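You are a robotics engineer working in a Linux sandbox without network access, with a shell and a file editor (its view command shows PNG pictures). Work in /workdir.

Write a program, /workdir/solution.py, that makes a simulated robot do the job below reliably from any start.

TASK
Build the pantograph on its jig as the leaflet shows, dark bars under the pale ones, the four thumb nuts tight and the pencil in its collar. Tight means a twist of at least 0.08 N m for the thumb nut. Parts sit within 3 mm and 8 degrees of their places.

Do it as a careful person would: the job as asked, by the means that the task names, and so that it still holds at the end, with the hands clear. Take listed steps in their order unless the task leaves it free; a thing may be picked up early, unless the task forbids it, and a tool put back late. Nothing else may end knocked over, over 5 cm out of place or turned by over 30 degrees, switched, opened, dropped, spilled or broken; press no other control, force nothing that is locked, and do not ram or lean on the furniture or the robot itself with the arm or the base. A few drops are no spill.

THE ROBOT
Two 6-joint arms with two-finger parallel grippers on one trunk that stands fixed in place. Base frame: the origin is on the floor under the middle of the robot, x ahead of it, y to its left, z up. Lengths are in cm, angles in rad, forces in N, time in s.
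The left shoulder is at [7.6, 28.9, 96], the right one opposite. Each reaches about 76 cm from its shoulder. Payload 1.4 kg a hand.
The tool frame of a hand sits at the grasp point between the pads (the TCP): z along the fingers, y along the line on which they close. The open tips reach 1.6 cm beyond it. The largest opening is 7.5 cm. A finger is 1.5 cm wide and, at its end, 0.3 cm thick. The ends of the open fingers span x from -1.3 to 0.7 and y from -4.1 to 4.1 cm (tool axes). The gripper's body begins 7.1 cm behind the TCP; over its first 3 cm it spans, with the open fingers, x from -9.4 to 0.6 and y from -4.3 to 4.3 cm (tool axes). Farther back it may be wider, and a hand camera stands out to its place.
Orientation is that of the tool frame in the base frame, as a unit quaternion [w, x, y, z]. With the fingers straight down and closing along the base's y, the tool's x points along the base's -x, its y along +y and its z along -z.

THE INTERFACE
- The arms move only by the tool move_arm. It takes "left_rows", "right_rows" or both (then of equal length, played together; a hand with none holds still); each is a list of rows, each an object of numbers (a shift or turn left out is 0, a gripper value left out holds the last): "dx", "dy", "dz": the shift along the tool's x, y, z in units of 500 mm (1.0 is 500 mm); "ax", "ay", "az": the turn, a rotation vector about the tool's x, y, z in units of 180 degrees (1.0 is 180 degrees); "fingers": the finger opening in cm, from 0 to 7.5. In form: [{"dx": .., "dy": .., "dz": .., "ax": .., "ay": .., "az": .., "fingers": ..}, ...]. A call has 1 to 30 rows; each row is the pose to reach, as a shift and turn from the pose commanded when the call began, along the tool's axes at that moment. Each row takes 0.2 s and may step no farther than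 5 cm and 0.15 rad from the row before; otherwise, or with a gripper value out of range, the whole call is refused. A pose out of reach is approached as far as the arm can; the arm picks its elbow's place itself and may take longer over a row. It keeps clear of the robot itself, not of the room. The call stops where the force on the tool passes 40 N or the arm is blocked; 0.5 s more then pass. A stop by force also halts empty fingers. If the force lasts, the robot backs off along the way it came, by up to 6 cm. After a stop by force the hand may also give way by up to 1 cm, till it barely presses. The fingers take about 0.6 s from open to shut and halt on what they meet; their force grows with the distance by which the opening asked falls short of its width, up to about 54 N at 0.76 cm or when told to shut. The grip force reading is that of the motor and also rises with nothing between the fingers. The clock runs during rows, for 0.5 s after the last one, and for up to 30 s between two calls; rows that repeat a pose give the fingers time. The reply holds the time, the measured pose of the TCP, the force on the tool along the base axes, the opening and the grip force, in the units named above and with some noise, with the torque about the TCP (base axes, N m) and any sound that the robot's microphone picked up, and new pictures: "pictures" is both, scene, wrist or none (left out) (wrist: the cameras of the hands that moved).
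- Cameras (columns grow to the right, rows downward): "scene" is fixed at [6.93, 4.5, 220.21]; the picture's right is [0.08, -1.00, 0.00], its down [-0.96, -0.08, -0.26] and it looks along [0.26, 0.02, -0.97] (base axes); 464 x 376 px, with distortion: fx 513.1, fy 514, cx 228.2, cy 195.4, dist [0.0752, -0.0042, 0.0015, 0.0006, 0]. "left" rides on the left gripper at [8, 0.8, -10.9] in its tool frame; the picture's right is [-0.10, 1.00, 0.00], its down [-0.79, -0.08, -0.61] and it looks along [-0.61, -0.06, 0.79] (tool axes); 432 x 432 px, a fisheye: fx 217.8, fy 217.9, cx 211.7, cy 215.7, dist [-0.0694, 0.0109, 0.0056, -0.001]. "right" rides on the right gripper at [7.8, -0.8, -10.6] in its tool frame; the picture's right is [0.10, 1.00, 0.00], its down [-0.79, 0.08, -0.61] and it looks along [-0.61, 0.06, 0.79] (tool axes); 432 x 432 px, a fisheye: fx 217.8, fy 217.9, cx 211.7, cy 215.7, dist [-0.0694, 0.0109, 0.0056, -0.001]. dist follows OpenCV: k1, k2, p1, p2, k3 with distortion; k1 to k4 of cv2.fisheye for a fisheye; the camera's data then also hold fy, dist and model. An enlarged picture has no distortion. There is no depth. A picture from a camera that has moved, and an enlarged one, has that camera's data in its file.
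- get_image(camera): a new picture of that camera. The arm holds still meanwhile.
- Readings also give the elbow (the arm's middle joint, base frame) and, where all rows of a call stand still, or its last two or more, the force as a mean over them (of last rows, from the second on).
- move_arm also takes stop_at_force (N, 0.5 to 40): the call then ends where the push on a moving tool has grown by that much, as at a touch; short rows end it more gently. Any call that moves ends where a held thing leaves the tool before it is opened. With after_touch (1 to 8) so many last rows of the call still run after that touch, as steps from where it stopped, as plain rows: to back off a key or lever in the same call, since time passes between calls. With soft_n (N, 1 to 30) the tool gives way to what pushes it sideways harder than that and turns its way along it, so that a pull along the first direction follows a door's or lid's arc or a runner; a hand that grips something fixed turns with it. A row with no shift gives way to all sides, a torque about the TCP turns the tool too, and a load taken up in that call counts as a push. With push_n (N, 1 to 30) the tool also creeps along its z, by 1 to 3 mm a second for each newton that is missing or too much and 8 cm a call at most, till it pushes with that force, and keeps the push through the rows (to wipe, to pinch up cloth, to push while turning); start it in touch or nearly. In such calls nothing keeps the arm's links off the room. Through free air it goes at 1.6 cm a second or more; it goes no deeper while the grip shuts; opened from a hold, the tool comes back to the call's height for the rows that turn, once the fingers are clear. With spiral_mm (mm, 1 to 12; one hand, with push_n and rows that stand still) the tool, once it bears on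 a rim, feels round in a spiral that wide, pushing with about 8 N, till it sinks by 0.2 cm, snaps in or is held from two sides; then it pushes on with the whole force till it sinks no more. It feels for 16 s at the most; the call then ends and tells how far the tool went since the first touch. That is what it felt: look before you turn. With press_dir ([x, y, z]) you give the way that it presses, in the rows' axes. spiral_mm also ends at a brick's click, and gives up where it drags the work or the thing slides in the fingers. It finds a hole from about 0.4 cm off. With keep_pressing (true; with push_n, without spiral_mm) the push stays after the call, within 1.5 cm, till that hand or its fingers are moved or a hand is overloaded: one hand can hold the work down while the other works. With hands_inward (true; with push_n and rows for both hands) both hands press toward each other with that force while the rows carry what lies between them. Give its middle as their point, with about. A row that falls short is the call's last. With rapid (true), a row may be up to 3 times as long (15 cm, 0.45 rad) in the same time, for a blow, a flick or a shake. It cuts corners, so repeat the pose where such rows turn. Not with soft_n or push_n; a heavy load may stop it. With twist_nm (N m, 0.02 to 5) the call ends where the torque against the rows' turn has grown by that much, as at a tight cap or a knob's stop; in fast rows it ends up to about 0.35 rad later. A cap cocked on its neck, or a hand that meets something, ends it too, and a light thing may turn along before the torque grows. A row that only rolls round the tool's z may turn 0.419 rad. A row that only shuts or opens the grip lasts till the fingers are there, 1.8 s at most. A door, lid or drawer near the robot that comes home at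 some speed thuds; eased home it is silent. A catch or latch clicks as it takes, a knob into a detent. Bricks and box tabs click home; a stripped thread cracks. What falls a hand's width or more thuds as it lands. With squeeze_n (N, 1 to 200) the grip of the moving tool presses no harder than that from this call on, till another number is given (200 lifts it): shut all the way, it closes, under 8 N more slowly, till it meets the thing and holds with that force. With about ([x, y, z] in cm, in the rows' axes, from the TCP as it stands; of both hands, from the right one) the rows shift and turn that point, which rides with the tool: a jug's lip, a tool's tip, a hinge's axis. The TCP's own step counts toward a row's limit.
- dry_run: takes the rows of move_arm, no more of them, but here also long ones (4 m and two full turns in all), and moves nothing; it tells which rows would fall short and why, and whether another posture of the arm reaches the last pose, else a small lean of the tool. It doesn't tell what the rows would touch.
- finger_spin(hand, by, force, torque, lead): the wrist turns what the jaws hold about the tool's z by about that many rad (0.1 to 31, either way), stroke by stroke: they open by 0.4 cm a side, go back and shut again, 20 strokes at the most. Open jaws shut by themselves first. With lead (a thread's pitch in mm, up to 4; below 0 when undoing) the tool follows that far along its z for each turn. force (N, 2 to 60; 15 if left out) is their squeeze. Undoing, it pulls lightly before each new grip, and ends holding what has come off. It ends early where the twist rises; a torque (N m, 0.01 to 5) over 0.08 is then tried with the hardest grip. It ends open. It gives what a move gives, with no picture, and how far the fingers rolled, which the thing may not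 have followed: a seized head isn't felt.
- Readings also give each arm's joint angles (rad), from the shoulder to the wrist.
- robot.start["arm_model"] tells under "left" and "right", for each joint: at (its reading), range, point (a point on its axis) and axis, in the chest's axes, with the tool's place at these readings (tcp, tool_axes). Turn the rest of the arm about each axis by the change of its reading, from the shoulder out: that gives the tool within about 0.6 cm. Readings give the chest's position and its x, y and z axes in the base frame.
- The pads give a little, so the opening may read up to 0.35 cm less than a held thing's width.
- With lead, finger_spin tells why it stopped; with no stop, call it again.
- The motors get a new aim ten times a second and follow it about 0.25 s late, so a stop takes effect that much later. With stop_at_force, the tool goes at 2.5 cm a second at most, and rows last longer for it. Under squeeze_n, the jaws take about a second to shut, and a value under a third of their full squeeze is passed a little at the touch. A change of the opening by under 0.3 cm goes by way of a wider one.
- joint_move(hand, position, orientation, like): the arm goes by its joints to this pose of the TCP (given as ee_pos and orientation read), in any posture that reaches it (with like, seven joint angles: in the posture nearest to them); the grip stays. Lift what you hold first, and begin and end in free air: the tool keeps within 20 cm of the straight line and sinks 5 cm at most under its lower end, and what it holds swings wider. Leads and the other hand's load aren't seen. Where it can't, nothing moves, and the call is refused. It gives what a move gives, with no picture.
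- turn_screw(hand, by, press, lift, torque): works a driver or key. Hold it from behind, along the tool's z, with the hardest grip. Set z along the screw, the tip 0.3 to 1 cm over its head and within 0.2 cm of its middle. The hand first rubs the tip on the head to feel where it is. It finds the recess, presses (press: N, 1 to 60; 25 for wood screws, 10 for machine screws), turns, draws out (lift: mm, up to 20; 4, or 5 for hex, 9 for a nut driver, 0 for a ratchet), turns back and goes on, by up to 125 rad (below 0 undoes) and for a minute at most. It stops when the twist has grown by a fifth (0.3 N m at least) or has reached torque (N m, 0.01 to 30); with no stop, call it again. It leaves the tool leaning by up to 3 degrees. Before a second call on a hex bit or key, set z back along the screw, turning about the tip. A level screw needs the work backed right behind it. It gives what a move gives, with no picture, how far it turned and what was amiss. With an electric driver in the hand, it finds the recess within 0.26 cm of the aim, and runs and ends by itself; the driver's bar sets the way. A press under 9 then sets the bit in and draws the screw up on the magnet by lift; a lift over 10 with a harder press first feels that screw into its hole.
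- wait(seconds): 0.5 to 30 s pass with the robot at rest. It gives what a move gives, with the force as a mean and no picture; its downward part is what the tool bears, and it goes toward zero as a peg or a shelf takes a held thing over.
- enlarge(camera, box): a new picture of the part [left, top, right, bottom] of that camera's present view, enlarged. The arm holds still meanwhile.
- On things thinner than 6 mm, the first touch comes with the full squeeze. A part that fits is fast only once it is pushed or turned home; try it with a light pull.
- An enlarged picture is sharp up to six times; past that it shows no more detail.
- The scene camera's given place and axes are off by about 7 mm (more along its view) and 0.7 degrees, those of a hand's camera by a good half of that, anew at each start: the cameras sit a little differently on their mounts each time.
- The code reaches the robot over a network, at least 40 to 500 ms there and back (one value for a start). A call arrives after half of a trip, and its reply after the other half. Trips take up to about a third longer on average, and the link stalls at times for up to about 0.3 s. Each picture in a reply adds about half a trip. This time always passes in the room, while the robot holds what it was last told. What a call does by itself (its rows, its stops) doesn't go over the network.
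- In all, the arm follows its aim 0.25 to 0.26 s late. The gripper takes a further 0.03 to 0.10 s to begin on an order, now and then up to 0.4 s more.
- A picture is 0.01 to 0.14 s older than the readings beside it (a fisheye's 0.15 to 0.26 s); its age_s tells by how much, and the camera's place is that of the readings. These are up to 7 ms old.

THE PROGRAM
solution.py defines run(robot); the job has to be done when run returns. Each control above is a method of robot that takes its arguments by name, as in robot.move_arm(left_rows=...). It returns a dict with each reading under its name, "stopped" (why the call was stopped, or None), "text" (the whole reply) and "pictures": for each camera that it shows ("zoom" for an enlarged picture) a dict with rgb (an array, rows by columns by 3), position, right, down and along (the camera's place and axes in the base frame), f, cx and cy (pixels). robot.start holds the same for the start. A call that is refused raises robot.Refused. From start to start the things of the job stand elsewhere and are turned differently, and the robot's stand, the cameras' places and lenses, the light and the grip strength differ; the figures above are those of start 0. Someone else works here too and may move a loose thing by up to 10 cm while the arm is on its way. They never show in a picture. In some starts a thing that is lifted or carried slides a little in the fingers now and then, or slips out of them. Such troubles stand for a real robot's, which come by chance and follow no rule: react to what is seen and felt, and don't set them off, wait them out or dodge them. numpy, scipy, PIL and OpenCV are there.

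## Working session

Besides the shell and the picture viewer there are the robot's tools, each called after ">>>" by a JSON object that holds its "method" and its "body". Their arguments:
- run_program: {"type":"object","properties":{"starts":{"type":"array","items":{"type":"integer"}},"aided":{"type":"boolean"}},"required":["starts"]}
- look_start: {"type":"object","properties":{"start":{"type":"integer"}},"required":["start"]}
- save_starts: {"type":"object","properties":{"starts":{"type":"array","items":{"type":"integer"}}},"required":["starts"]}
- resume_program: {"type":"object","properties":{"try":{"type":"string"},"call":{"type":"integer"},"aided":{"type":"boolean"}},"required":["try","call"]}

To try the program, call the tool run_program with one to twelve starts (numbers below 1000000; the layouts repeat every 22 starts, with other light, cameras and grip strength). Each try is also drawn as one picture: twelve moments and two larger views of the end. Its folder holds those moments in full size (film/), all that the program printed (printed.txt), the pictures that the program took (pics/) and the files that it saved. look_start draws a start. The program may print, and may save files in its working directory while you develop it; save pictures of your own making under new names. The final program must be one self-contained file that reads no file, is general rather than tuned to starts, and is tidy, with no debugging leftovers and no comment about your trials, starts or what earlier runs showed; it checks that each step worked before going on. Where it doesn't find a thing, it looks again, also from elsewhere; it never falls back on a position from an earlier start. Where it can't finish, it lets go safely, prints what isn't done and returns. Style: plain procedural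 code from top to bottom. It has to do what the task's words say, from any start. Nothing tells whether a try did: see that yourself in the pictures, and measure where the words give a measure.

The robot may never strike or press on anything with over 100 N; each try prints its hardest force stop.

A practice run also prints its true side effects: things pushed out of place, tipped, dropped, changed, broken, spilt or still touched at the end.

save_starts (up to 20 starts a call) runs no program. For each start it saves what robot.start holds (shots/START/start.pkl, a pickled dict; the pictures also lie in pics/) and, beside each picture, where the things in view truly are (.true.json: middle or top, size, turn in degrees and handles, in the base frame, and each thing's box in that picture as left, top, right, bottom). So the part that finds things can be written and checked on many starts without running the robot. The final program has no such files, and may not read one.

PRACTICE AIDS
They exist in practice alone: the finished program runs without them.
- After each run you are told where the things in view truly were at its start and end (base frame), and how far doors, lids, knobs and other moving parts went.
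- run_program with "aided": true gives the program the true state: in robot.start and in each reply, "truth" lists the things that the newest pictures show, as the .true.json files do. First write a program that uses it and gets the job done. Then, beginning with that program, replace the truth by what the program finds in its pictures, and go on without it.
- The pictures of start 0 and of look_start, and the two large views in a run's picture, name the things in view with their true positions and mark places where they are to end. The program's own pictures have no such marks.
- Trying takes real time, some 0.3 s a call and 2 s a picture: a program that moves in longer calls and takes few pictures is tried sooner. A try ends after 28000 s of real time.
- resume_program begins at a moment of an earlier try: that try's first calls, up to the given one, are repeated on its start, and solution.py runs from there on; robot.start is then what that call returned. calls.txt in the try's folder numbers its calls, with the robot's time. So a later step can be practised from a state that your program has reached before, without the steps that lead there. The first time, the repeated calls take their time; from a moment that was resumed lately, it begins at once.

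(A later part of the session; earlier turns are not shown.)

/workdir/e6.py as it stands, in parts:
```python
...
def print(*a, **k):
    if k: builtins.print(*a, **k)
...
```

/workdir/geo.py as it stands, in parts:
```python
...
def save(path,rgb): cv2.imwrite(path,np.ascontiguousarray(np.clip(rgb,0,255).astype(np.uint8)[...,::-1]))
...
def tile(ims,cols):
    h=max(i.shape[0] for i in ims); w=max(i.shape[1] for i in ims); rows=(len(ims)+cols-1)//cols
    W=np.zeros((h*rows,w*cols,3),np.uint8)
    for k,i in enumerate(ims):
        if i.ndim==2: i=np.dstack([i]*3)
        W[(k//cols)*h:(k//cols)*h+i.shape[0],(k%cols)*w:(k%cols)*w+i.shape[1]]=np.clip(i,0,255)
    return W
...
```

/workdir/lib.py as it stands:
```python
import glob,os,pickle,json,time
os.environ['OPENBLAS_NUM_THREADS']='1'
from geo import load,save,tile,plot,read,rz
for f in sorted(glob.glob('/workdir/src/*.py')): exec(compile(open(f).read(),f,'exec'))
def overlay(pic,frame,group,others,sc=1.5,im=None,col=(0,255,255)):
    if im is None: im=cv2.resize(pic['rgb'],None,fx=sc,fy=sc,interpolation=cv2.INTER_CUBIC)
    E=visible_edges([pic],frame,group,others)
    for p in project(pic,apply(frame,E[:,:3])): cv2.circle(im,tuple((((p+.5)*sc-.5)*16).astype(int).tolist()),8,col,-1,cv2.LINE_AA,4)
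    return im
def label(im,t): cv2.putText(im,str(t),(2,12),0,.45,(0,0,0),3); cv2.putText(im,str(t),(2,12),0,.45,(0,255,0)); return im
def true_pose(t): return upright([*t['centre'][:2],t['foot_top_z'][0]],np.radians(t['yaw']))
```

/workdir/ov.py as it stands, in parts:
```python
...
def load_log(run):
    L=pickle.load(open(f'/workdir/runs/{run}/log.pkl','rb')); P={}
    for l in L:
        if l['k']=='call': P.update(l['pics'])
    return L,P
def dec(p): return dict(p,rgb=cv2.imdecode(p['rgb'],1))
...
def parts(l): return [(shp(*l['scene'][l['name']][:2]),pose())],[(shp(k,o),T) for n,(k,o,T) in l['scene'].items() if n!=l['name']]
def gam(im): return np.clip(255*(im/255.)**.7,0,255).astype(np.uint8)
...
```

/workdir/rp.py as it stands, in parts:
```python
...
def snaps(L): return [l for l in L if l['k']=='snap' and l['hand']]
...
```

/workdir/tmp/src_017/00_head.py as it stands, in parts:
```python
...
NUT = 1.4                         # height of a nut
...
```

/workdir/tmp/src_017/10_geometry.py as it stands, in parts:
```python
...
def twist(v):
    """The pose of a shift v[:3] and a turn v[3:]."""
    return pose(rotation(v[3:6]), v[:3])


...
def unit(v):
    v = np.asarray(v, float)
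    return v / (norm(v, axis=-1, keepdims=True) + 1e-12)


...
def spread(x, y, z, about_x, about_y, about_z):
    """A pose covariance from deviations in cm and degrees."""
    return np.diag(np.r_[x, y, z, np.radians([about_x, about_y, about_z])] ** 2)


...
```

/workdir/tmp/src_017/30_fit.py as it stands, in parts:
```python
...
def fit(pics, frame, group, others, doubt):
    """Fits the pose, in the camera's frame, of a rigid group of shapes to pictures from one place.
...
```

```bash
cd /workdir && cat e6.py dev_tail.py rp.py t41.py && python3 t41.py 018
```

```text
# ---- DEV: injected drops
INJ = dict(done=set(), armed=False)
_travel0, _send0, _begin0, _undone0 = travel, send, begin, undone
def begin(robot):
    _begin0(robot); INJ['rng'] = np.random.default_rng(int(robot.start['pictures']['left']['rgb'].sum()))
    INJ['p'] = INJ_MODES[INJ['rng'].integers(len(INJ_MODES))]; INJ['skip'] = set(); say('MODE', INJ['p'])
def travel(hand, T, fingers=None):
    name = arms[hand]['holds']
    if name and name not in INJ['done']:
        INJ['done'].add(name); INJ['armed'] = INJ['rng'].random() < INJ['p'][things[name]['kind'].split()[-1]]
    _travel0(hand, T, fingers)
def send(hand, aims, **options):
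    if not INJ['armed']: return _send0(hand, aims, **options)
    INJ['armed'] = False; k = int(min(INJ['rng'].random() * 1.1, 1) * (len(aims) - 3))
    _send0(hand, aims[:k] + [(q, arms[hand]['opening'] + 1.2) for q, _ in aims[k:k + 3]]); say('INJECT', arms[hand]['holds'], k, len(aims), where(hand)[:3, 3]); DEV['troubles'] -= 1
    raise Mishap('inj')
def undone():
    return [s for s in _undone0() if s not in INJ['skip'] and not (s in cell['mounted'] and len(cell['tight']) >= INJ_TIGHT)]
def build():
    tries = dict.fromkeys(STEPS, 0)
    while undone():
        step = undone()[0]
        if tries[step] > 3:
            if step[0] != 'nut': return
            INJ['skip'].add(step); continue
        ok = attempt(tighten if step in cell["mounted"] else mount, step); tries[step] += not ok
        if not ok or not undone():
            any(attempt(clear_hands) and attempt(take_stock) for _ in range(2))
import builtins
def print(*a, **k):
    if k: builtins.print(*a, **k)
LOOKOUTS = LOOKOUTS[:5]
INJ_MODES = [dict(post=0, bar=0.8, nut=0.8, pencil=1), dict(post=0.6, bar=0, nut=0.8, pencil=1)]
INJ_TIGHT = 1
DEV_T = 2300


# ================= DEV ONLY
import pickle, time, traceback, copy
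np.set_printoptions(suppress=True, linewidth=220, precision=3)
LOG = []; DEV_T = globals().get('DEV_T', 3100)
def say(*a): DEV['troubles'] = DEV.get('troubles', 0) + (str(a[0]) == 'TROUBLE'); print(f"[{DEV['n']} {DEV['t']:.0f}s]", *a, file=open('say.txt', 'a'))
DEV = dict(n=0, t=0, truth=[])
class Proxy:
    def __init__(s, r): s._r = r; s.start = r.start; s.Refused = r.Refused
    def __getattr__(s, name):
        def f(**kw):
            if DEV['t'] > DEV_T or DEV.get('troubles', 0) > 12: raise RuntimeError('dev limit')
            r = getattr(s._r, name)(**kw); DEV['n'] += 1; DEV['t'] = r.get('t', DEV['t'])
            if r.get('truth'): DEV['truth'] = r['truth']
            for k, p in r['pictures'].items():
                p['id'] = f"{DEV['n']}_{k}"
            LOG.append(dict(k='call', n=DEV['n'], name=name, kw={k: (len(v) if 'rows' in k else v) for k, v in kw.items()}, r={k: v for k, v in r.items() if k != 'pictures'},
                            pics={p['id']: dict(p, rgb=cv2.imencode('.jpg', p['rgb'], [1, 97, cv2.IMWRITE_JPEG_SAMPLING_FACTOR, cv2.IMWRITE_JPEG_SAMPLING_FACTOR_444])[1]) for p in r['pictures'].values()}))
            if 'sound' in r['text'] or 'out of reach' in r['text']: say('NOTE', [x[:200] for x in r['text'].split('\n') if 'sound' in x or 'out of reach' in x])
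            if r.get('stopped'): say('STOPPED', name, r['stopped'])
            return r
        return f
_match, _observe, _send, _home_in, _learn, _identify, _patches = match, observe, send, home_in, learn, identify, patches
def match(hand, name, pics, moved=0.0):
    C = inv(where(hand + ' camera')); met, lesson = _match(hand, name, pics, moved); f = C @ where(name)
    scene = {o: (things[o]['kind'], arms[o]['opening'] if o in arms else None, C @ where(o)) for o in things if shape_of(o)}
    DEV.setdefault('m', []).append((lesson[0], dict(k='obs', n=DEV['n'], name=name, pics=[p.get('id') for p in pics], scene=scene, frame=f, doubt=lesson[1], found=f @ twist(lesson[2]), after=lesson[3], met=met, camera=inv(C))))
    return met, lesson
def learn(H, *a):
    DEV['H'] = H; _learn(H, *a)
def observe(hand, name, pics, *a, **k):
    DEV['m'] = []; seen = _observe(hand, name, pics, *a, **k)
    i = [j for j, m in enumerate(DEV['m']) if m[0] is DEV['H']][0] if seen else 0; l = DEV['m'][i][1]; v = untwist(inv(l['frame']) @ l['found']); l['T'] = where(name); LOG.append(l)
    say('  obs', hand[0], name, '' if seen else 'UNSEEN', 'STRAY%d' % i if i else '', 'met', np.round([m[1]['met'] for m in DEV['m']], 2), 'd', v[:3].round(2), np.degrees(v[3:]).round(1), f"chi {np.sqrt(v @ inv(l['doubt']) @ v):.1f} at", l['T'][:3, 3].round(2))
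    return seen
def identify(hand, name, kind, place, yaw):
    DEV['m'] = ms = []; ok = _identify(hand, name, kind, place, yaw)
    if not ok: LOG.append(max((m[1] for m in ms), key=lambda l: l['met']))
    say('ident', hand[0], name, '|', kind, ok, place.round(1), np.sort(np.round([m[1]['met'] for m in ms], 2))[::-1][:3], *([where(name)[:3, 3].round(1), np.degrees([yaw_of(where(name)), np.pi - lean(where(name))]).round()] if ok else []), truth_near(kind.replace(' in block', ' stub'), place))
    return ok
def patches(hand, kind):
    out = _patches(hand, kind)
    if DEV.get('snap') != DEV['t']: DEV['snap'] = DEV['t']; snap(hand)
    return out
def snap(hand=None):
    LOG.append(dict(k='snap', n=DEV['n'], hand=hand, things=copy.deepcopy(things), arms=copy.deepcopy(arms), pics={k: p['id'] for k, p in cell['pictures'].items()},
        cell={k: (v.astype(np.float16) if k == 'table' else copy.deepcopy(v)) for k, v in cell.items() if k not in ('robot', 'pictures')}))
_mount, _tighten = mount, tighten
def tighten(step):
    snap(); _tighten(step)
def mount(step):
    snap(); _mount(step)
def send(hand, aims, *a, **k):
    q0, a0 = arms[hand]['joints'], arms[hand]['aim']; r = _send(hand, aims, *a, **k)
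    LOG.append(dict(k='send', n=DEV['n'], hand=hand, q0=q0, a0=a0, aims=aims, q=arms[hand]['joints'], T=where(hand), nudge=DEV.get('nudge'))); return r
def home_in(hand, goal, point, *a, **k):
    n = DEV['n']; e0 = miss(hand, goal, point)[0]; DEV['nudge'] = True; out = _home_in(hand, goal, point, *a, **k); DEV['nudge'] = False; e = miss(hand, goal, point)[0]
    say('  home', hand, DEV['n'] - n, 'nudges', f'{out:.1f}', 'from', e0[:3].round(2), 'to', e[:3].round(2), np.degrees(e[3:]).round(1)); return out
def truth_near(word, place):
    c = [t for t in DEV['truth'] if word in t['name']]
    if not c: return None
    t = min(c, key=lambda t: norm(np.array(t['centre']) - place)); return t['centre'][:2], t['foot_top_z'], t['yaw'], t['tilt']
def state(h): return f"lag {np.degrees(arms[h]['aim'] - arms[h]['joints']).round(1)} F {arms[h]['readings'][h + '_ft_force']} w {arms[h]['opening']}"
_run = run
def run(robot):
    t0 = time.time(); LOG.append(dict(k='start', n=0, start=robot.start))
    try: _run(Proxy(robot))
    except Exception: say(traceback.format_exc()); print(traceback.format_exc()[-100:])
    finally:
        say('wall', time.time() - t0, 'cpu', time.process_time())
        pickle.dump(LOG, open('log.pkl', 'wb'))
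from ov import *
import copy
class Fake:
    def __init__(s,start): s.start=start
def restore(L,P,s):
    for st,k in ((things,'things'),(arms,'arms'),(cell,'cell')): st.clear(); st.update(copy.deepcopy(s[k]))
    cell['table']=cell['table'].astype(float); cell['robot']=Fake(L[0]['start']); cell['pictures']={k:dec(P[v]) for k,v in s['pics'].items()}
def snaps(L): return [l for l in L if l['k']=='snap' and l['hand']]
def truths(L): return [t for l in L if l['k']=='call' for t in l['r'].get('truth',[])]+L[0]['start']['truth']
import re,glob,sys,pickle,numpy as np
for d in sorted(glob.glob(f'runs/{sys.argv[1]}_*')):
    L=pickle.load(open(d+'/log.pkl','rb')); C=[l for l in L if l['k']=='call']; out=''; cur=None
    for l in open(d+'/say.txt'):
        m=re.match(r'\[(\d+) ',l)
        if not m: continue
        n=int(m[1])
        if 'INJECT' in l:
            m=re.search(r'INJECT (.*?) (\d+) (\d+) \[(.*)\]',l); cur=m[1]; p=np.array(m[4].split(),float); w=re.sub(r' \d','',cur)
            old=[t['centre'] for c in C[:n-1] for t in c['r'].get('truth',[]) if w in t['name']]
            new=[t for c in C[n+2:n+40] for t in c['r'].get('truth',[]) if w in t['name'] and min(np.linalg.norm(np.subtract(old,t['centre']),axis=1))>.2]
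            t=new[0] if new else None
            out+=f"\n{d.split('start')[1]} {n} {cur} z{p[2]-74:.0f} -> "+(f"{np.round(np.subtract(t['centre'],p)[:2]).astype(int)} z{t['foot_top_z'][0]-74:.1f} t{t['tilt']}:" if t else '?:')
        elif cur and 'TROUBLE' in l and 'inj' not in l: out+=' T('+l.split('TROUBLE ')[1].strip()[-14:]+')'
        elif cur and 'ident' in l and ' True ' in l: out+=' id'+re.findall(r'\[[^\[]*?\s(\d+)\.\]',l)[-1]
        elif cur and 'PLAN' in l: out+=' P'+('' if l.strip().endswith('None') else '>')
        elif cur and 'confirm '+cur in l: out+=' OK'; cur=None
    print('\n'.join(x[:170] for x in out.split('\n')[1:]))
103 62 post 0 z8 -> [ 2 -3] z2.0 t90: id90 P
103 82 post 3 z10 -> [-8  4] z2.0 t90: id90 P> P>
103 123 post 2 z6 -> [ 1 -2] z0.0 t0: id0 P OK
103 785 nut 0 z9 -> [ 6 -6] z-0.6 t57: id0 P> P P> P P> T(t where it was) id0 P> T(t where it was) id0 P> T(t where it was) id0 P> T(t where it was) id0 P
103 981 pencil z17 -> [3 1] z1.9 t90: id90 P> P> P OK
104 70 post 3 z10 -> [-9 -3] z0.0 t90: id90 P P P
104 182 post 2 z8 -> [ 0 -1] z2.0 t0: id0 P OK
104 538 nut 1 z11 -> [ 0 -6] z2.0 t0: id0 P
104 560 nut 2 z12 -> [-6 -3] z0.0 t0: id0 P T(t where it was) id0 P
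104 597 nut 0 z12 -> [-2 -3] z0.0 t0: id0 P
104 621 nut 3 z12 -> [-1 -3] z4.8 t0: P P P P
104 930 pencil z19 -> [ 2 -2] z-0.4 t70: id90 id180 P T('t in its seat) id90 P> P
105 212 long dark bar z11 -> [6 6] z0.0 t0: id2 P OK
105 283 short dark bar z6 -> [3 5] z0.0 t0: id1 P OK
105 353 short pale bar z10 -> [4 0] z0.0 t0: id0 P> P OK
105 445 long pale bar z9 -> [4 3] z-0.1 t6: id4 P> P OK
105 537 nut 0 z12 -> [-19  21] z3.1 t0: id0 P
105 558 nut 3 z13 -> [-6 -1] z0.0 t0: id0 P P
105 759 nut 1 z11 -> [-3  1] z2.0 t180: id180 P T(taken this way) P> P P T(ht to its seat) id0 id0 P> T(taken this way) P T(ht to its seat) id180 P T(ht to its seat) id0 
105 913 pencil z17 -> [ 0 -2] z1.9 t90: id90 P OK
106 75 post 1 z8 -> [1 0] z2.0 t90: id0 id90 P
106 106 post 0 z10 -> [  3 -10] z2.0 t0: id0 P OK
106 220 post 2 z10 -> [ -3 -10] z0.0 t90: id90 P P> P OK
108 192 long dark bar z11 -> [-2  7] z2.0 t17: id2 P OK
108 260 short dark bar z12 -> [ 2 13] z0.0 t0: id1 P T(ht to its seat) id0 P T(ht to its seat) id0 P T(ht to its seat) id0
88 74 post 0 z8 -> [-2  0] z2.0 t0: id0 P OK
88 188 post 1 z8 -> [2 1] z2.0 t0: id0 P OK
88 431 nut 2 z13 -> [-5  1] z1.6 t90: P P P
88 655 nut 3 z12 -> [-3 -3] z2.0 t0: id0 P T( is to be seen) T( is to be seen) T( is to be seen) T( is to be seen) P
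88 807 pencil z19 -> [-3 -4] z0.0 t90: id90 id90 P> P OK
90 255 long dark bar z11 -> [5 7] z1.4 t0: id1 P OK
90 354 short dark bar z11 -> [3 2] z1.4 t0: id0 P> P OK
90 467 short pale bar z11 -> [4 6] z2.0 t14: id0 T( is to be seen) T( is to be seen) T( is to be seen)
92 121 post 1 z10 -> [-2 -8] z0.0 t0: id0 id0 id0 P> P OK
92 213 post 2 z8 -> [ 0 -2] z0.0 t90: id90 P> T(t where it was) id0 P> T(t where it was) id0 P> P P> P> T(s out of reach) P> T(s out of reach) P> T(s out of reach) P> P> 
93 83 post 0 z10 -> [-9 -1] z0.0 t90: id90 P
93 112 post 3 z10 -> [-6  1] z0.0 t0: id0 P OK
93 640 nut 2 z11 -> [  4 -14] z0.0 t180: id180 P
93 676 nut 1 z11 -> [  3 -13] z2.0 t180: id0 id0 P OK
93 741 nut 3 z12 -> [ 3 -6] z0.0 t180: id0 P OK
93 904 pencil z17 -> [4 5] z-0.2 t90: id90 P T(ht to its seat) T('t in its seat) id90 P T(t where it was) id0 P P T(ht to its seat) id90 P T(ht to its seat) id90
95 199 long dark bar z11 -> [6 7] z2.0 t0: id0 P OK
95 357 long pale bar z11 -> [0 6] z2.0 t0: T( is to be seen) T( is to be seen) T( is to be seen)
97 246 long dark bar z11 -> [3 1] z2.0 t17: id0 P T(ht to its seat) id0 P T(ht to its seat) id0
99 239 long dark bar z11 -> [10 11] z2.0 t180: id1 P OK
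99 367 short pale bar z6 -> [6 7] z2.0 t0: T( is to be seen) T( is to be seen) T( is to be seen)
```

```bash
cd /workdir; cat ov.py | head -60; cat sy.sh
```

```text
# python3 ov.py run cols scale n1 n2 ... (n or n:name ; prefix r = raw)
from lib import *
import sys
def load_log(run):
    L=pickle.load(open(f'/workdir/runs/{run}/log.pkl','rb')); P={}
    for l in L:
        if l['k']=='call': P.update(l['pics'])
    return L,P
def dec(p): return dict(p,rgb=cv2.imdecode(p['rgb'],1))
def shp(kind,op): return hand_shape(round(op,2)) if kind=='hand' else SHAPES[kind]
def parts(l): return [(shp(*l['scene'][l['name']][:2]),pose())],[(shp(k,o),T) for n,(k,o,T) in l['scene'].items() if n!=l['name']]
def gam(im): return np.clip(255*(im/255.)**.7,0,255).astype(np.uint8)
if __name__=='__main__':
    cols=int(sys.argv[2]); sc=float(sys.argv[3]); ims=[]; L,P=load_log(sys.argv[1])
    for a in sys.argv[4:]:
        if 'start' in a: L,P=load_log(a); continue
        raw=a[0]=='r'; n,_,nm=a.lstrip('r').partition(':'); n=int(n)
        ls=[l for l in L if l['k']=='obs' and l['n']==n and nm in l['name']]
        if raw or not ls:
            for k in P:
                if k.split('_')[0]==str(n): ims.append(label(cv2.resize(gam(dec(P[k])['rgb']),None,fx=sc,fy=sc,interpolation=cv2.INTER_CUBIC if sc>1 else cv2.INTER_AREA),k))
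            continue
        l=ls[-1]; p=dec(P[l['pics'][-1]]); g,o=parts(l); p['rgb']=gam(p['rgb'])
        ims.append(label(overlay(p,l['found'],g,o,sc),f"{n} {l['name']} {l['met']:.2f}"))
    save('/workdir/tmp/a.png',tile(ims,cols))
#!/bin/bash
# sy.sh run from to [pattern]
awk -v a=$2 -v b=$3 '{n=substr($1,2)+0; if(n>=a&&n<=b) print}' /workdir/runs/$1/say.txt | grep -E "${4:-.}" | sed 's/  */ /g; s/\[ /[/g; s/ \]/]/g; s/\b0\././g' | cut -c1-${W:-190}
```

```bash
cd /workdir && cat > t42.py <<'E'
# t42.py run:call ... : first snap picture after call
from rp import *
ims=[]
for a in sys.argv[2:]:
    r,n=a.split(':'); L,P=load_log('018_start'+r)
    s=[s for s in snaps(L) if s['n']>int(n)][0]
    p=dec(P[s['pics'][s['hand'],None]])
    ims.append(label(cv2.resize(gam(p['rgb'])[30:330,40:400],None,fx=1.3,fy=1.3,interpolation=cv2.INTER_CUBIC),f"{r}:{s['n']}"))
save('/workdir/tmp/a.png',tile(ims,int(sys.argv[1])))
E
python3 t42.py 3 90:467 95:357 99:367 97:246 108:260 88:431
```

```text
(no output)
```

View /workdir/tmp/a.png

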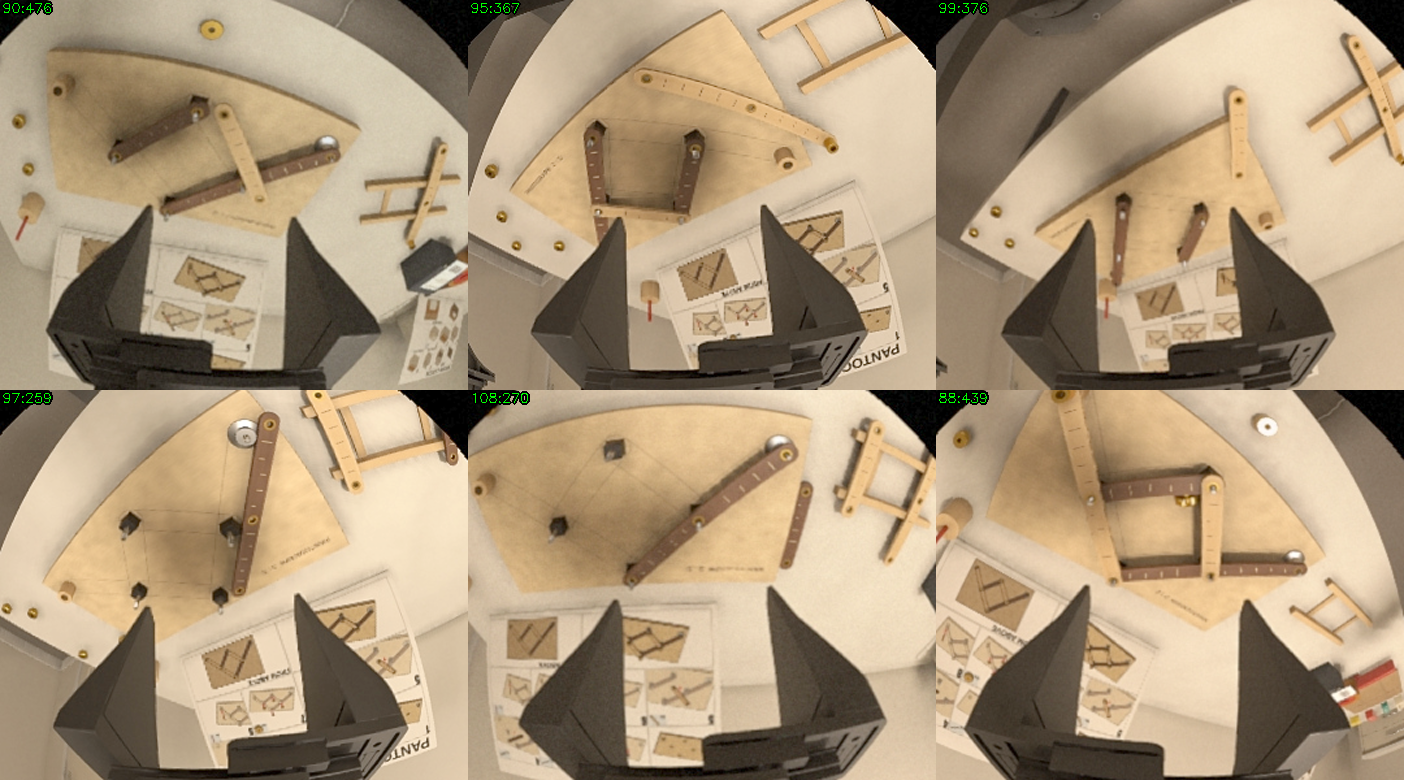

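```bash
cd /workdir && W=170 ./sy.sh 018_start97 246 290 'ident|PLAN|TROUB' | head -8; echo; W=170 ./sy.sh 018_start108 260 290 'ident|PLAN|TROUB' | head -4; echo;  W=170 ./sy.sh 018_start106 75 2000 'ident.*post|PLAN|TROUB|Error' | head -24; echo; W=170 ./sy.sh 018_start93 640 760 'ident.*nut.*True|PLAN|TROUB|confirm nut'; echo; W=170 ./sy.sh 018_start104 621 930 'ident.*nut|PLAN|TROUB|confirm nut' | head -20
```

```text
[246 386s] TROUBLE inj
[260 410s] ident l long dark bar | long dark bar True [47. 7.2 75.6] [.65] [47.1 7. 74.6] [135. .] ([46.6, 7.3], [76.0, 77.2], -43.0, 17)
[264 421s] ident r pencil | pencil False [70. -29.8 74.4] [.41 .28 .19] ([62.9, -29.1], [74.0, 78.0], 81.0, 0)
[268 429s] ident l pencil | pencil in block False [35.8 60.8 80.5] [.04] ([62.9, -29.0], [74.5, 83.0], 81.0, 1)
[269 429s] ident l pencil | pencil False [37.8 69.5 74.4] [.44 .44 .43] ([62.9, -29.0], [74.5, 83.0], 81.0, 1)
[275 449s] PLAN ('long dark bar', ('anchor', 'left', 'apex')) ('long dark bar', 'left', 0) inf tilt .0 [-8.5 . 1.66] None
[275 449s] TROUBLE no long dark bar can be brought to its seat
[287 469s] ident l long dark bar | long dark bar True [47. 7.2 75.6] [.66] [47.1 7. 74.8] [136. .] ([46.6, 7.3], [76.0, 77.2], -43.0, 17)

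[260 476s] TROUBLE inj
[271 490s] ident l short dark bar | short dark bar True [47.5 46.2 75.6] [.85] [48.4 46.7 73.9] [-180. 1.] ([49.1, 47.1], [74.0, 74.6], .0, 0)
[271 490s] PLAN ('short dark bar', ('base', 'right')) ('short dark bar', 'left', 0) inf tilt 1.0 [-.1 . 1.66] None
[271 490s] TROUBLE no short dark bar can be brought to its seat

[75 154s] TROUBLE inj
[83 165s] ident r post 1 | post False [60. -2.8 75.1] [.55 .55 .34] ([58.3, -2.8], [76.0, 77.6], -103.0, 90)
[84 165s] ident r post 1 | post False [29. 11.8 75.1] [.12 .11 .07] ([58.3, -2.8], [76.0, 77.6], -103.0, 90)
[85 165s] ident r post 1 | post False [28.8 14.2 75.1] [.12 .11 .07] ([58.3, -2.8], [76.0, 77.6], -103.0, 90)
[88 172s] ident r post 1 | post False [59.8 -1. 75.1] [.55 .37 .3] ([58.3, -2.8], [76.0, 77.6], -103.0, 90)
[89 172s] ident r post 1 | post False [42. -42.5 75.1] [.22 .21 .19] ([32.0, -36.8], [74.0, 78.5], -144.0, 0)
[94 184s] ident l post 1 | post True [59.8 -5.8 75.1] [.76 .73 .56] [58.4 -4.7 76.8] [122. 90.] ([58.3, -2.8], [76.0, 77.6], -103.0, 90)
[94 184s] PLAN ('post', ('apex',)) ('post 0', 'right', 22) 15.1 tilt 38.0 [.409 .409 4.249] None
[106 228s] TROUBLE inj
[114 239s] ident r post 0 | post True [63.8 -13. 75.1] [.66 .65 .48] [61.7 -12.9 76.] [71. .] ([61.4, -13.4], [76.0, 80.5], 162.0, 0)
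[114 239s] PLAN ('post', ('apex',)) ('post 0', 'right', 17) 15.0 tilt 38.0 [-.217 .536 4.249] None
[207 401s] PLAN ('post', ('left',)) ('post 2', 'right', 4) 2.9 tilt 28.0 [.439 -. 2.921] None
[220 428s] TROUBLE inj
[229 440s] ident r post 2 | post True [49.2 -25.5 75.1] [.66 .66 .45] [50. -26.4 74.8] [-144. 90.] ([48.3, -25.0], [74.0, 75.6], -143.0, 90)
[229 440s] PLAN ('post', ('left',)) ('post 3', 'right', 4) 3.0 tilt 28.0 [. .439 2.921] None
[265 504s] PLAN ('post', ('right',)) ('post 2', 'right', 39) 12.7 tilt 20.0 [-1.207 -. 2.137] [32. -.7 74.785 1.209 1.209 -1.209]
[285 539s] PLAN ('post', ('right',)) ('post 2', 'right', 41) 9.5 tilt 50.0 [-.965 -. 2.672] None
[321 600s] PLAN ('post', ('base',)) ('post 1', 'left', 0) inf tilt 90.0 [-.1 . 2.85] None
[321 600s] TROUBLE no post can be brought to its seat
[332 617s] ident r post 1 | post False [49. 26.2 75.1] [.39 .31 .26] ([51.2, 4.8], [75.2, 79.7], -179.0, 0)
[333 617s] ident r post 1 | post False [55.5 22. 75.1] [.38 .35 .22] ([51.2, 4.8], [75.2, 79.7], -179.0, 0)
[334 617s] ident r post 1 | post False [51.2 25.2 75.1] [.31 .28 .22] ([51.2, 4.8], [75.2, 79.7], -179.0, 0)
[337 623s] ident r post 1 | post False [58.2 .8 75.1] [.55 .55 .25] ([57.2, -1.6], [76.0, 77.6], -158.0, 90)
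[341 634s] ident l post 1 | post True [58.2 -4.2 75.1] [.7 .65 .46] [57.4 -3.5 76.8] [-98. 90.] ([59.2, -3.0], [75.2, 79.7], -178.0, 0)

[640 1151s] TROUBLE inj
[647 1159s] confirm nut 0 [.04 -.57] ([54.2, 27.0], [78.8, 80.2], 53.0, 0)
[650 1163s] ident l nut 2 | nut True [46.8 -4.2 75.] [.9 .81 .79] [47.1 -4.6 75.4] [-72. 180.] ([47.3, -4.0], [74.0, 75.4], 121.0, 180)
[662 1202s] PLAN ('nut', ('left',)) ('nut 1', 'left', 1) .2 tilt 8.0 [.097 .167 2.011] None
[676 1239s] TROUBLE inj
[683 1247s] confirm nut 0 [.05 -.57] ([54.2, 27.0], [78.8, 80.2], 53.0, 0)
[686 1250s] ident l nut 1 | nut True [50. 14.2 75.] [.87 .83 .74] [48.5 15.5 76.] [72. .] ([49.0, 15.9], [76.0, 77.4], 118.0, 180)
[689 1255s] PLAN ('nut', ('left',)) ('nut 1', 'left', 0) .6 tilt .0 [.071 .071 1.95] None
[729 1324s] confirm nut 1 [.14 -.54] ([46.3, 34.7], [78.8, 80.2], 167.0, 180)
[729 1324s] PLAN ('nut', ('right',)) ('nut 3', 'left', 3) 1.4 tilt 22.0 [.181 .313 2.04] None
[741 1353s] TROUBLE inj
[747 1361s] confirm nut 0 [.05 -.57] ([54.2, 27.0], [78.8, 80.2], 53.0, 0)
[748 1361s] confirm nut 1 [.1 -.94] ([46.3, 34.7], [78.8, 80.2], 167.0, 180)
[751 1366s] ident l nut 3 | nut True [51.8 -2.2 75.] [.87 .85 .71] [51.7 -2.4 74.] [109. .] ([52.2, -2.0], [74.0, 75.4], 19.0, 180)
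[751 1366s] PLAN ('nut', ('right',)) ('nut 3', 'left', 4) 2.2 tilt 28.0 [.38 .219 2.021] None

[621 1221s] TROUBLE inj
[644 1289s] PLAN ('nut', ('left',)) ('nut 2', 'right', 4) 2.4 tilt 28.0 [-.114 .424 2.021] None
[676 1352s] confirm nut 2 [.05 .04] ([56.2, -.2], [79.4, 80.8], -37.0, 0)
[855 1838s] confirm nut 2 [.13 -.52] ([56.2, -.1], [78.8, 80.3], -45.0, 2)
[855 1838s] PLAN ('nut', ('right',)) ('nut 0', 'right', 2) .9 tilt 16.0 [-.075 .278 2.04] None
[889 1906s] confirm nut 0 [.02 .03] ([56.2, -15.8], [79.4, 80.9], -8.0, 0)
[889 1906s] PLAN ('nut', ('base',)) ('nut 1', 'right', 4) 4.6 tilt 28.0 [-.38 .219 2.021] None
[919 1961s] confirm nut 1 [.05 .05] ([48.3, -8.0], [79.4, 80.8], 143.0, 0)
[919 1961s] PLAN ('pencil', ('ring',)) ('pencil', 'right', 8) 5.9 tilt 46.0 [-.743 .199 7.507] None
[930 1985s] TROUBLE inj
```

```bash
cd /workdir && python3 t42.py 3 106:75 92:213 105:759 103:785 93:904 104:930
```

```text
(no output)
```

View /workdir/tmp/a.png

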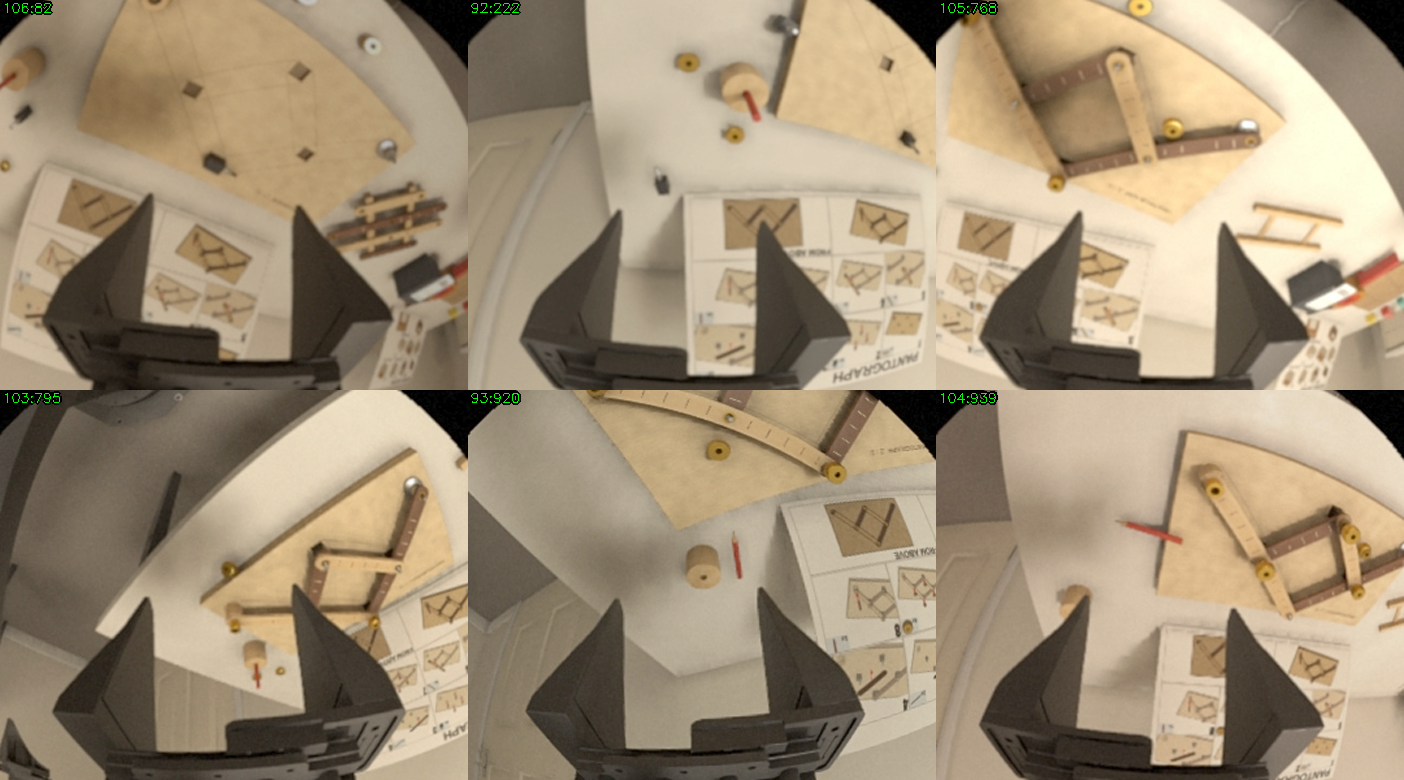

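```bash
cd /workdir && W=175 ./sy.sh 018_start93 904 2000 'ident.*pencil.*True|PLAN|TROUB|Error' | head -20; echo; W=175 ./sy.sh 018_start92 213 2000 'ident.*post.*True|PLAN|TROUB|Error|NOTE' | head -30; echo; W=175 ./sy.sh 018_start104 930 2000 'ident.*pencil.*True|PLAN|TROUB|Error' | head; echo; W=175 ./sy.sh 018_start103 785 980 'ident.*nut.*True|PLAN|TROUB|Error' | head -20; cat lib.py
```

```text
[904 1646s] TROUBLE inj
[922 1667s] ident l pencil | pencil True [66. 12.5 74.4] [.77 .63 .09] [61.3 13.6 74.4] [173. 90.] ([65.2, 13.2], [73.8, 74.9], 76.0, 90)
[922 1667s] PLAN ('pencil', ('ring',)) ('pencil', 'left', 0) inf tilt 90.0 [-.1 . 7.6] None
[922 1667s] TROUBLE no pencil can be brought to its seat
[937 1685s] TROUBLE nut 3 isn't in its seat
[947 1695s] ident l pencil | pencil True [66. 12.5 74.4] [.75 .66 .08] [61.2 13.7 74.4] [157. 90.] ([65.2, 13.2], [73.8, 74.9], 76.0, 90)
[947 1695s] PLAN ('nut', ('right',)) ('nut 3', 'left', 1) .2 tilt 8.0 [.167 .097 2.011] None
[950 1700s] TROUBLE nut 3 isn't where it was
[959 1710s] PLAN ('nut', ('right',)) ('nut 3', 'left', 2) .8 tilt 16.0 [.144 .249 2.04] None
[988 1752s] PLAN ('pencil', ('ring',)) ('pencil', 'left', 0) inf tilt 90.0 [-.1 . 7.6] None
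[988 1752s] TROUBLE no pencil can be brought to its seat
[999 1763s] ident l pencil | pencil True [66.5 12.2 74.4] [.76 .66 .33] [61.2 13.6 74.4] [162. 90.] ([65.2, 13.2], [73.8, 74.9], 76.0, 90)
[999 1763s] PLAN ('pencil', ('ring',)) ('pencil', 'left', 0) inf tilt 90.0 [-.1 . 7.6] None
[999 1763s] TROUBLE no pencil can be brought to its seat
[1010 1775s] ident l pencil | pencil True [66.5 12.2 74.4] [.79 .66 .22] [61.2 13.6 74.4] [162. 90.] ([65.2, 13.2], [73.8, 74.9], 76.0, 90)

[213 383s] TROUBLE inj
[223 398s] ident r post 2 | post True [68.8 -34.5 75.1] [.64 .64 .56] [70.1 -34.1 74.8] [122. 90.] ([69.0, -33.7], [74.0, 75.6], -75.0, 90)
[223 398s] PLAN ('post', ('right',)) ('post 3', 'right', 20) 5.2 tilt .0 [-.071 .071 4.25] [29. -2. 74. . . 1.309]
[226 408s] TROUBLE post 3 isn't where it was
[236 421s] ident r post 3 | post True [45. -23.2 75.1] [.51 .51 .5] [45.1 -23.4 74.] [-24. .] ([46.3, -22.7], [74.0, 78.5], -22.0, 0)
[236 421s] PLAN ('post', ('right',)) ('post 3', 'right', 25) 5.2 tilt .0 [-.037 -.093 4.25] [27. . 74. . . 1.047]
[239 432s] TROUBLE post 3 isn't where it was
[247 442s] ident r post 3 | post True [45. -23.2 75.1] [.49 .49 .45] [45.1 -23.4 74.] [65. .] ([46.3, -22.7], [74.0, 78.5], -22.0, 0)
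[247 442s] PLAN ('post', ('right',)) ('post 3', 'right', 16) 5.6 tilt 22.0 [-.135 .335 4.34] [26. -2. 74. . . .785]
[266 476s] PLAN ('post', ('right',)) ('post 3', 'right', 0) .1 tilt .0 [. .1 2.85] None
[312 547s] PLAN ('post', ('base',)) ('post 2', 'right', 40) 27.8 tilt 35.0 [-1.141 -. 2.335] [27. 5.3 74.785 1.209 1.209 -1.209]
[333 586s] PLAN ('post', ('base',)) ('post 2', 'left', 14) 23.6 tilt 32.0 [-1.065 . 2.564] [29. -2. 74. . . .262]
[335 601s] NOTE ['left hand out of reach, approached as far as the arm can: row 13 (row 13: joint 4 at its end (1 is at the shoulder); short by 2.3 cm and .105 rad)']
[335 601s] TROUBLE a pose is out of reach
[343 611s] PLAN ('post', ('base',)) ('post 2', 'left', 14) 25.1 tilt 32.0 [-1.065 . 2.564] [29. -2. 74. . . .262]
[345 626s] NOTE ['left hand out of reach, approached as far as the arm can: row 13 (row 13: joint 4 at its end (1 is at the shoulder); short by 1.2 cm and .052 rad)']
[345 626s] TROUBLE a pose is out of reach
[353 636s] PLAN ('post', ('base',)) ('post 2', 'left', 14) 26.6 tilt 32.0 [-1.065 . 2.564] [29. -2. 74. . . .262]
[355 651s] NOTE ['left hand out of reach, approached as far as the arm can: row 13 (row 13: joint 4 at its end (1 is at the shoulder); short by 2.1 cm and .105 rad)']
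[355 651s] TROUBLE a pose is out of reach
[363 660s] PLAN ('post', ('base',)) ('post 2', 'right', 38) 26.9 tilt .0 [-1.115 -. 1.9] [31.3 4. 74.785 -2.221 . 2.221]
[382 698s] PLAN ('post', ('base',)) ('post 2', 'left', 38) 24.4 tilt .0 [-1.115 -. 1.9] [27. -5.3 74.785 -1.209 1.209 1.209]
[404 745s] PLAN ('post', ('base',)) ('post 2', 'right', 14) 22.2 tilt 32.0 [-1.065 . 2.564] [29. 2. 74. . . 1.309]
[407 761s] NOTE ['right hand out of reach, approached as far as the arm can: row 13 (row 13: joint 4 at its end (1 is at the shoulder); short by 2.2 cm and .105 rad)']
[407 761s] TROUBLE a pose is out of reach

[930 1985s] TROUBLE inj
[941 1997s] ident r pencil | pencil True [58.2 -28. 74.4] [.89 .88 .82] [59.4 -23. 74.4] [-107. 90.] ([56.8, -28.8], [73.6, 77.4], 128.0, 70)
[942 1997s] PLAN ('pencil', ('ring',)) ('pencil', 'right', 26) 8.6 tilt 50.0 [-1.135 -. 7.372] None
[985 2082s] TROUBLE pencil isn't in its seat
[995 2095s] ident r pencil | pencil True [48. -21.2 74.4] [.83 .79 .71] [47. -26.3 76.4] [-17. 90.] ([46.4, -22.4], [75.9, 76.9], -178.0, 90)
[995 2095s] PLAN ('pencil', ('ring',)) ('pencil', 'right', 17) 14.3 tilt .0 [-1.285 . 6.4] [40.75 -8.763 74.375 -1.584 .914 1.584]
[1018 2139s] PLAN ('pencil', ('ring',)) ('pencil', 'right', 16) 9.4 tilt 32.0 [-1.439 . 6.823] None

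[785 1521s] TROUBLE inj
[796 1540s] ident l nut 0 | nut True [44. -4.2 75.] [.6 .58 .56] [43.8 -4.2 74.] [71. .] ([43.3, -4.0], [73.4, 76.6], 48.0, 57)
[796 1540s] PLAN ('nut', ('left',)) ('nut 2', 'right', 8) 4.7 tilt 46.0 [-.384 .666 1.857] [38. 2. 74. . . .]
[820 1602s] PLAN ('nut', ('left',)) ('nut 2', 'left', 2) .7 tilt 16.0 [.249 .144 2.04] None
[851 1663s] PLAN ('nut', ('right',)) ('nut 3', 'right', 16) 6.8 tilt 51.0 [-.715 1.022 1.784] [41. 12. 74. . . .]
[872 1714s] PLAN ('nut', ('right',)) ('nut 3', 'left', 4) 2.3 tilt 28.0 [.31 .31 2.021] None
[904 1773s] PLAN ('nut', ('base',)) ('nut 0', 'right', 15) 6.5 tilt 49.0 [-.409 1.125 1.815] [38. 4. 74. . . .]
[908 1792s] TROUBLE nut 0 isn't where it was
[921 1818s] ident r nut 0 | nut True [43.8 -4. 75.] [.51 .46 .44] [43.8 -3.9 74.] [110. .] ([43.3, -4.0], [73.4, 76.6], 48.0, 57)
[921 1818s] PLAN ('nut', ('base',)) ('nut 0', 'right', 20) 6.6 tilt 49.0 [.409 1.125 1.815] [38. 12. 74. . . .]
[924 1829s] TROUBLE nut 0 isn't where it was
[937 1854s] ident r nut 0 | nut True [43.8 -4. 75.] [.54 .51 .45] [43.7 -3.9 74.] [72. .] ([43.3, -4.0], [73.4, 76.6], 48.0, 57)
[937 1854s] PLAN ('nut', ('base',)) ('nut 0', 'right', 10) 6.7 tilt 49.0 [-.31 1.156 1.815] [38. . 74. . . .]
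[940 1865s] TROUBLE nut 0 isn't where it was
[953 1891s] ident r nut 0 | nut True [44. -4. 75.] [.52 .51 .46] [43.7 -3.9 74.] [72. .] ([43.3, -4.0], [73.4, 76.6], 48.0, 57)
[953 1891s] PLAN ('nut', ('base',)) ('nut 0', 'left', 10) 6.8 tilt 49.0 [-.31 1.156 1.815] [38. . 74. . . .]
[957 1910s] TROUBLE nut 0 isn't where it was
[969 1930s] ident r nut 0 | nut True [43.8 -4. 75.] [.56 .52 .47] [43.7 -3.9 74.] [107. .] ([43.3, -4.0], [73.4, 76.6], 48.0, 57)
[969 1930s] PLAN ('pencil', ('ring',)) ('pencil', 'right', 4) 2.2 tilt 28.0 [-.439 . 7.671] None
import glob,os,pickle,json,time
os.environ['OPENBLAS_NUM_THREADS']='1'
from geo import load,save,tile,plot,read,rz
for f in sorted(glob.glob('/workdir/src/*.py')): exec(compile(open(f).read(),f,'exec'))
def overlay(pic,frame,group,others,sc=1.5,im=None,col=(0,255,255)):
    if im is None: im=cv2.resize(pic['rgb'],None,fx=sc,fy=sc,interpolation=cv2.INTER_CUBIC)
    E=visible_edges([pic],frame,group,others)
    for p in project(pic,apply(frame,E[:,:3])): cv2.circle(im,tuple((((p+.5)*sc-.5)*16).astype(int).tolist()),8,col,-1,cv2.LINE_AA,4)
    return im
def label(im,t): cv2.putText(im,str(t),(2,12),0,.45,(0,0,0),3); cv2.putText(im,str(t),(2,12),0,.45,(0,255,0)); return im
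def true_pose(t): return upright([*t['centre'][:2],t['foot_top_z'][0]],np.radians(t['yaw']))
```

```bash
cd /workdir && cat > t43.py <<'E'
# upright vs flipped nut: margin by viewing slant
from rp import *
F=twist([0,0,NUT,0,np.pi,0]); rows=[]
for r in sys.argv[1:]:
    L,P=load_log(r); tr={}
    last=[]
    for l in L:
        if l['k']=='call' and l['r'].get('truth'): last=[t for t in l['r']['truth'] if 'nut' in t['name']] or last
        if l['k']!='obs' or not l['name'].startswith('nut') or 'T' not in l or not l['pics'] or not last: continue
        t=min(last,key=lambda t:norm(np.array(t['centre'])-l['T'][:3,3]))
        if norm(np.array(t['centre'])[:2]-l['T'][:2,3])>2.5 or 20<t['tilt']<160 or abs(l['T'][2,2])<.9: continue
        if t['tilt']<20 and (t['foot_top_z'][0]>78.5 and l['n']%5): continue
        pics=[dec(P[p]) for p in l['pics']]; g,o=parts(l); up=l['found'] if l['T'][2,2]>0 else l['found']@F
        d=spread(.15,.15,.1,2,2,1); m=[fit(pics,T,g,o,d)[2] for T in (up,up@F)]
        slant=np.degrees(np.arccos(-unit(up[:3,3])@up[:3,2]))
        rows.append((t['tilt']>90,slant,norm(up[:3,3]),*m))
        if t['tilt']>90: print(r,l['n'],np.round(rows[-1][1:],2))
R=np.array(rows,float)
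for a,b in ((0,15),(15,25),(25,35),(35,45),(45,60),(60,90)):
    s=R[(R[:,0]==0)&(R[:,1]>=a)&(R[:,1]<b)]
    if len(s): print(a,b,len(s),np.percentile(s[:,3]-s[:,4],[0,2,10,50,90]).round(2))
E
time python3 t43.py 018_start93 018_start105 018_start88 018_start104 018_start103 018_start92 018_start90 018_start95
```

```text
018_start93 650 [45.12 41.28  0.8   0.9 ]
018_start93 686 [41.17 35.91  0.83  0.88]
018_start93 692 [22.35 23.02  0.8   0.87]
018_start93 694 [27.06 17.51  0.81  0.87]
018_start93 696 [31.01 15.74  0.82  0.88]
018_start93 700 [31.84 15.6   0.71  0.81]
018_start93 703 [31.92 15.55  0.68  0.85]
018_start93 716 [32.03 15.59  0.71  0.86]
018_start93 729 [24.33 20.38  0.81  0.89]
018_start93 748 [35.8  30.26  0.86  0.86]
018_start93 751 [37.45 36.72  0.85  0.87]
018_start93 754 [42.9  21.62  0.78  0.86]
018_start93 756 [49.54 16.68  0.57  0.81]
018_start93 758 [55.   15.42  0.49  0.69]
018_start93 763 [56.95 15.37  0.4   0.28]
018_start93 766 [56.97 15.37  0.45  0.29]
018_start93 788 [56.9  15.37  0.42  0.31]
018_start93 824 [ 6.1  23.64  0.69  0.87]
018_start93 826 [ 6.87 18.08  0.58  0.81]
018_start93 828 [ 7.46 16.42  0.47  0.75]
018_start93 833 [ 7.21 15.87  0.54  0.82]
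018_start93 910 [36.24 30.35  0.87  0.87]
018_start93 927 [35.44 30.37  0.86  0.87]
018_start93 942 [35.95 30.21  0.88  0.87]
018_start93 955 [35.6  30.12  0.85  0.87]
018_start93 993 [35.82 30.38  0.87  0.86]
018_start93 1004 [36.09 30.16  0.85  0.85]
018_start105 769 [30.99 30.86  0.7   0.85]
018_start105 853 [33.63 31.92  0.74  0.83]
018_start105 870 [33.26 31.36  0.72  0.85]
018_start104 942 [49.16 40.66  0.74  0.86]
0 15 4 [0.28 0.28 0.29 0.32 0.37]
15 25 9 [0.19 0.2  0.24 0.29 0.34]
25 35 27 [0.2  0.2  0.22 0.33 0.37]
35 45 52 [0.24 0.24 0.28 0.37 0.42]
45 60 71 [0.16 0.19 0.24 0.44 0.5 ]
60 90 47 [0.17 0.18 0.24 0.36 0.48]
real	0m9.012s
user	0m8.765s
sys	0m0.182s
```

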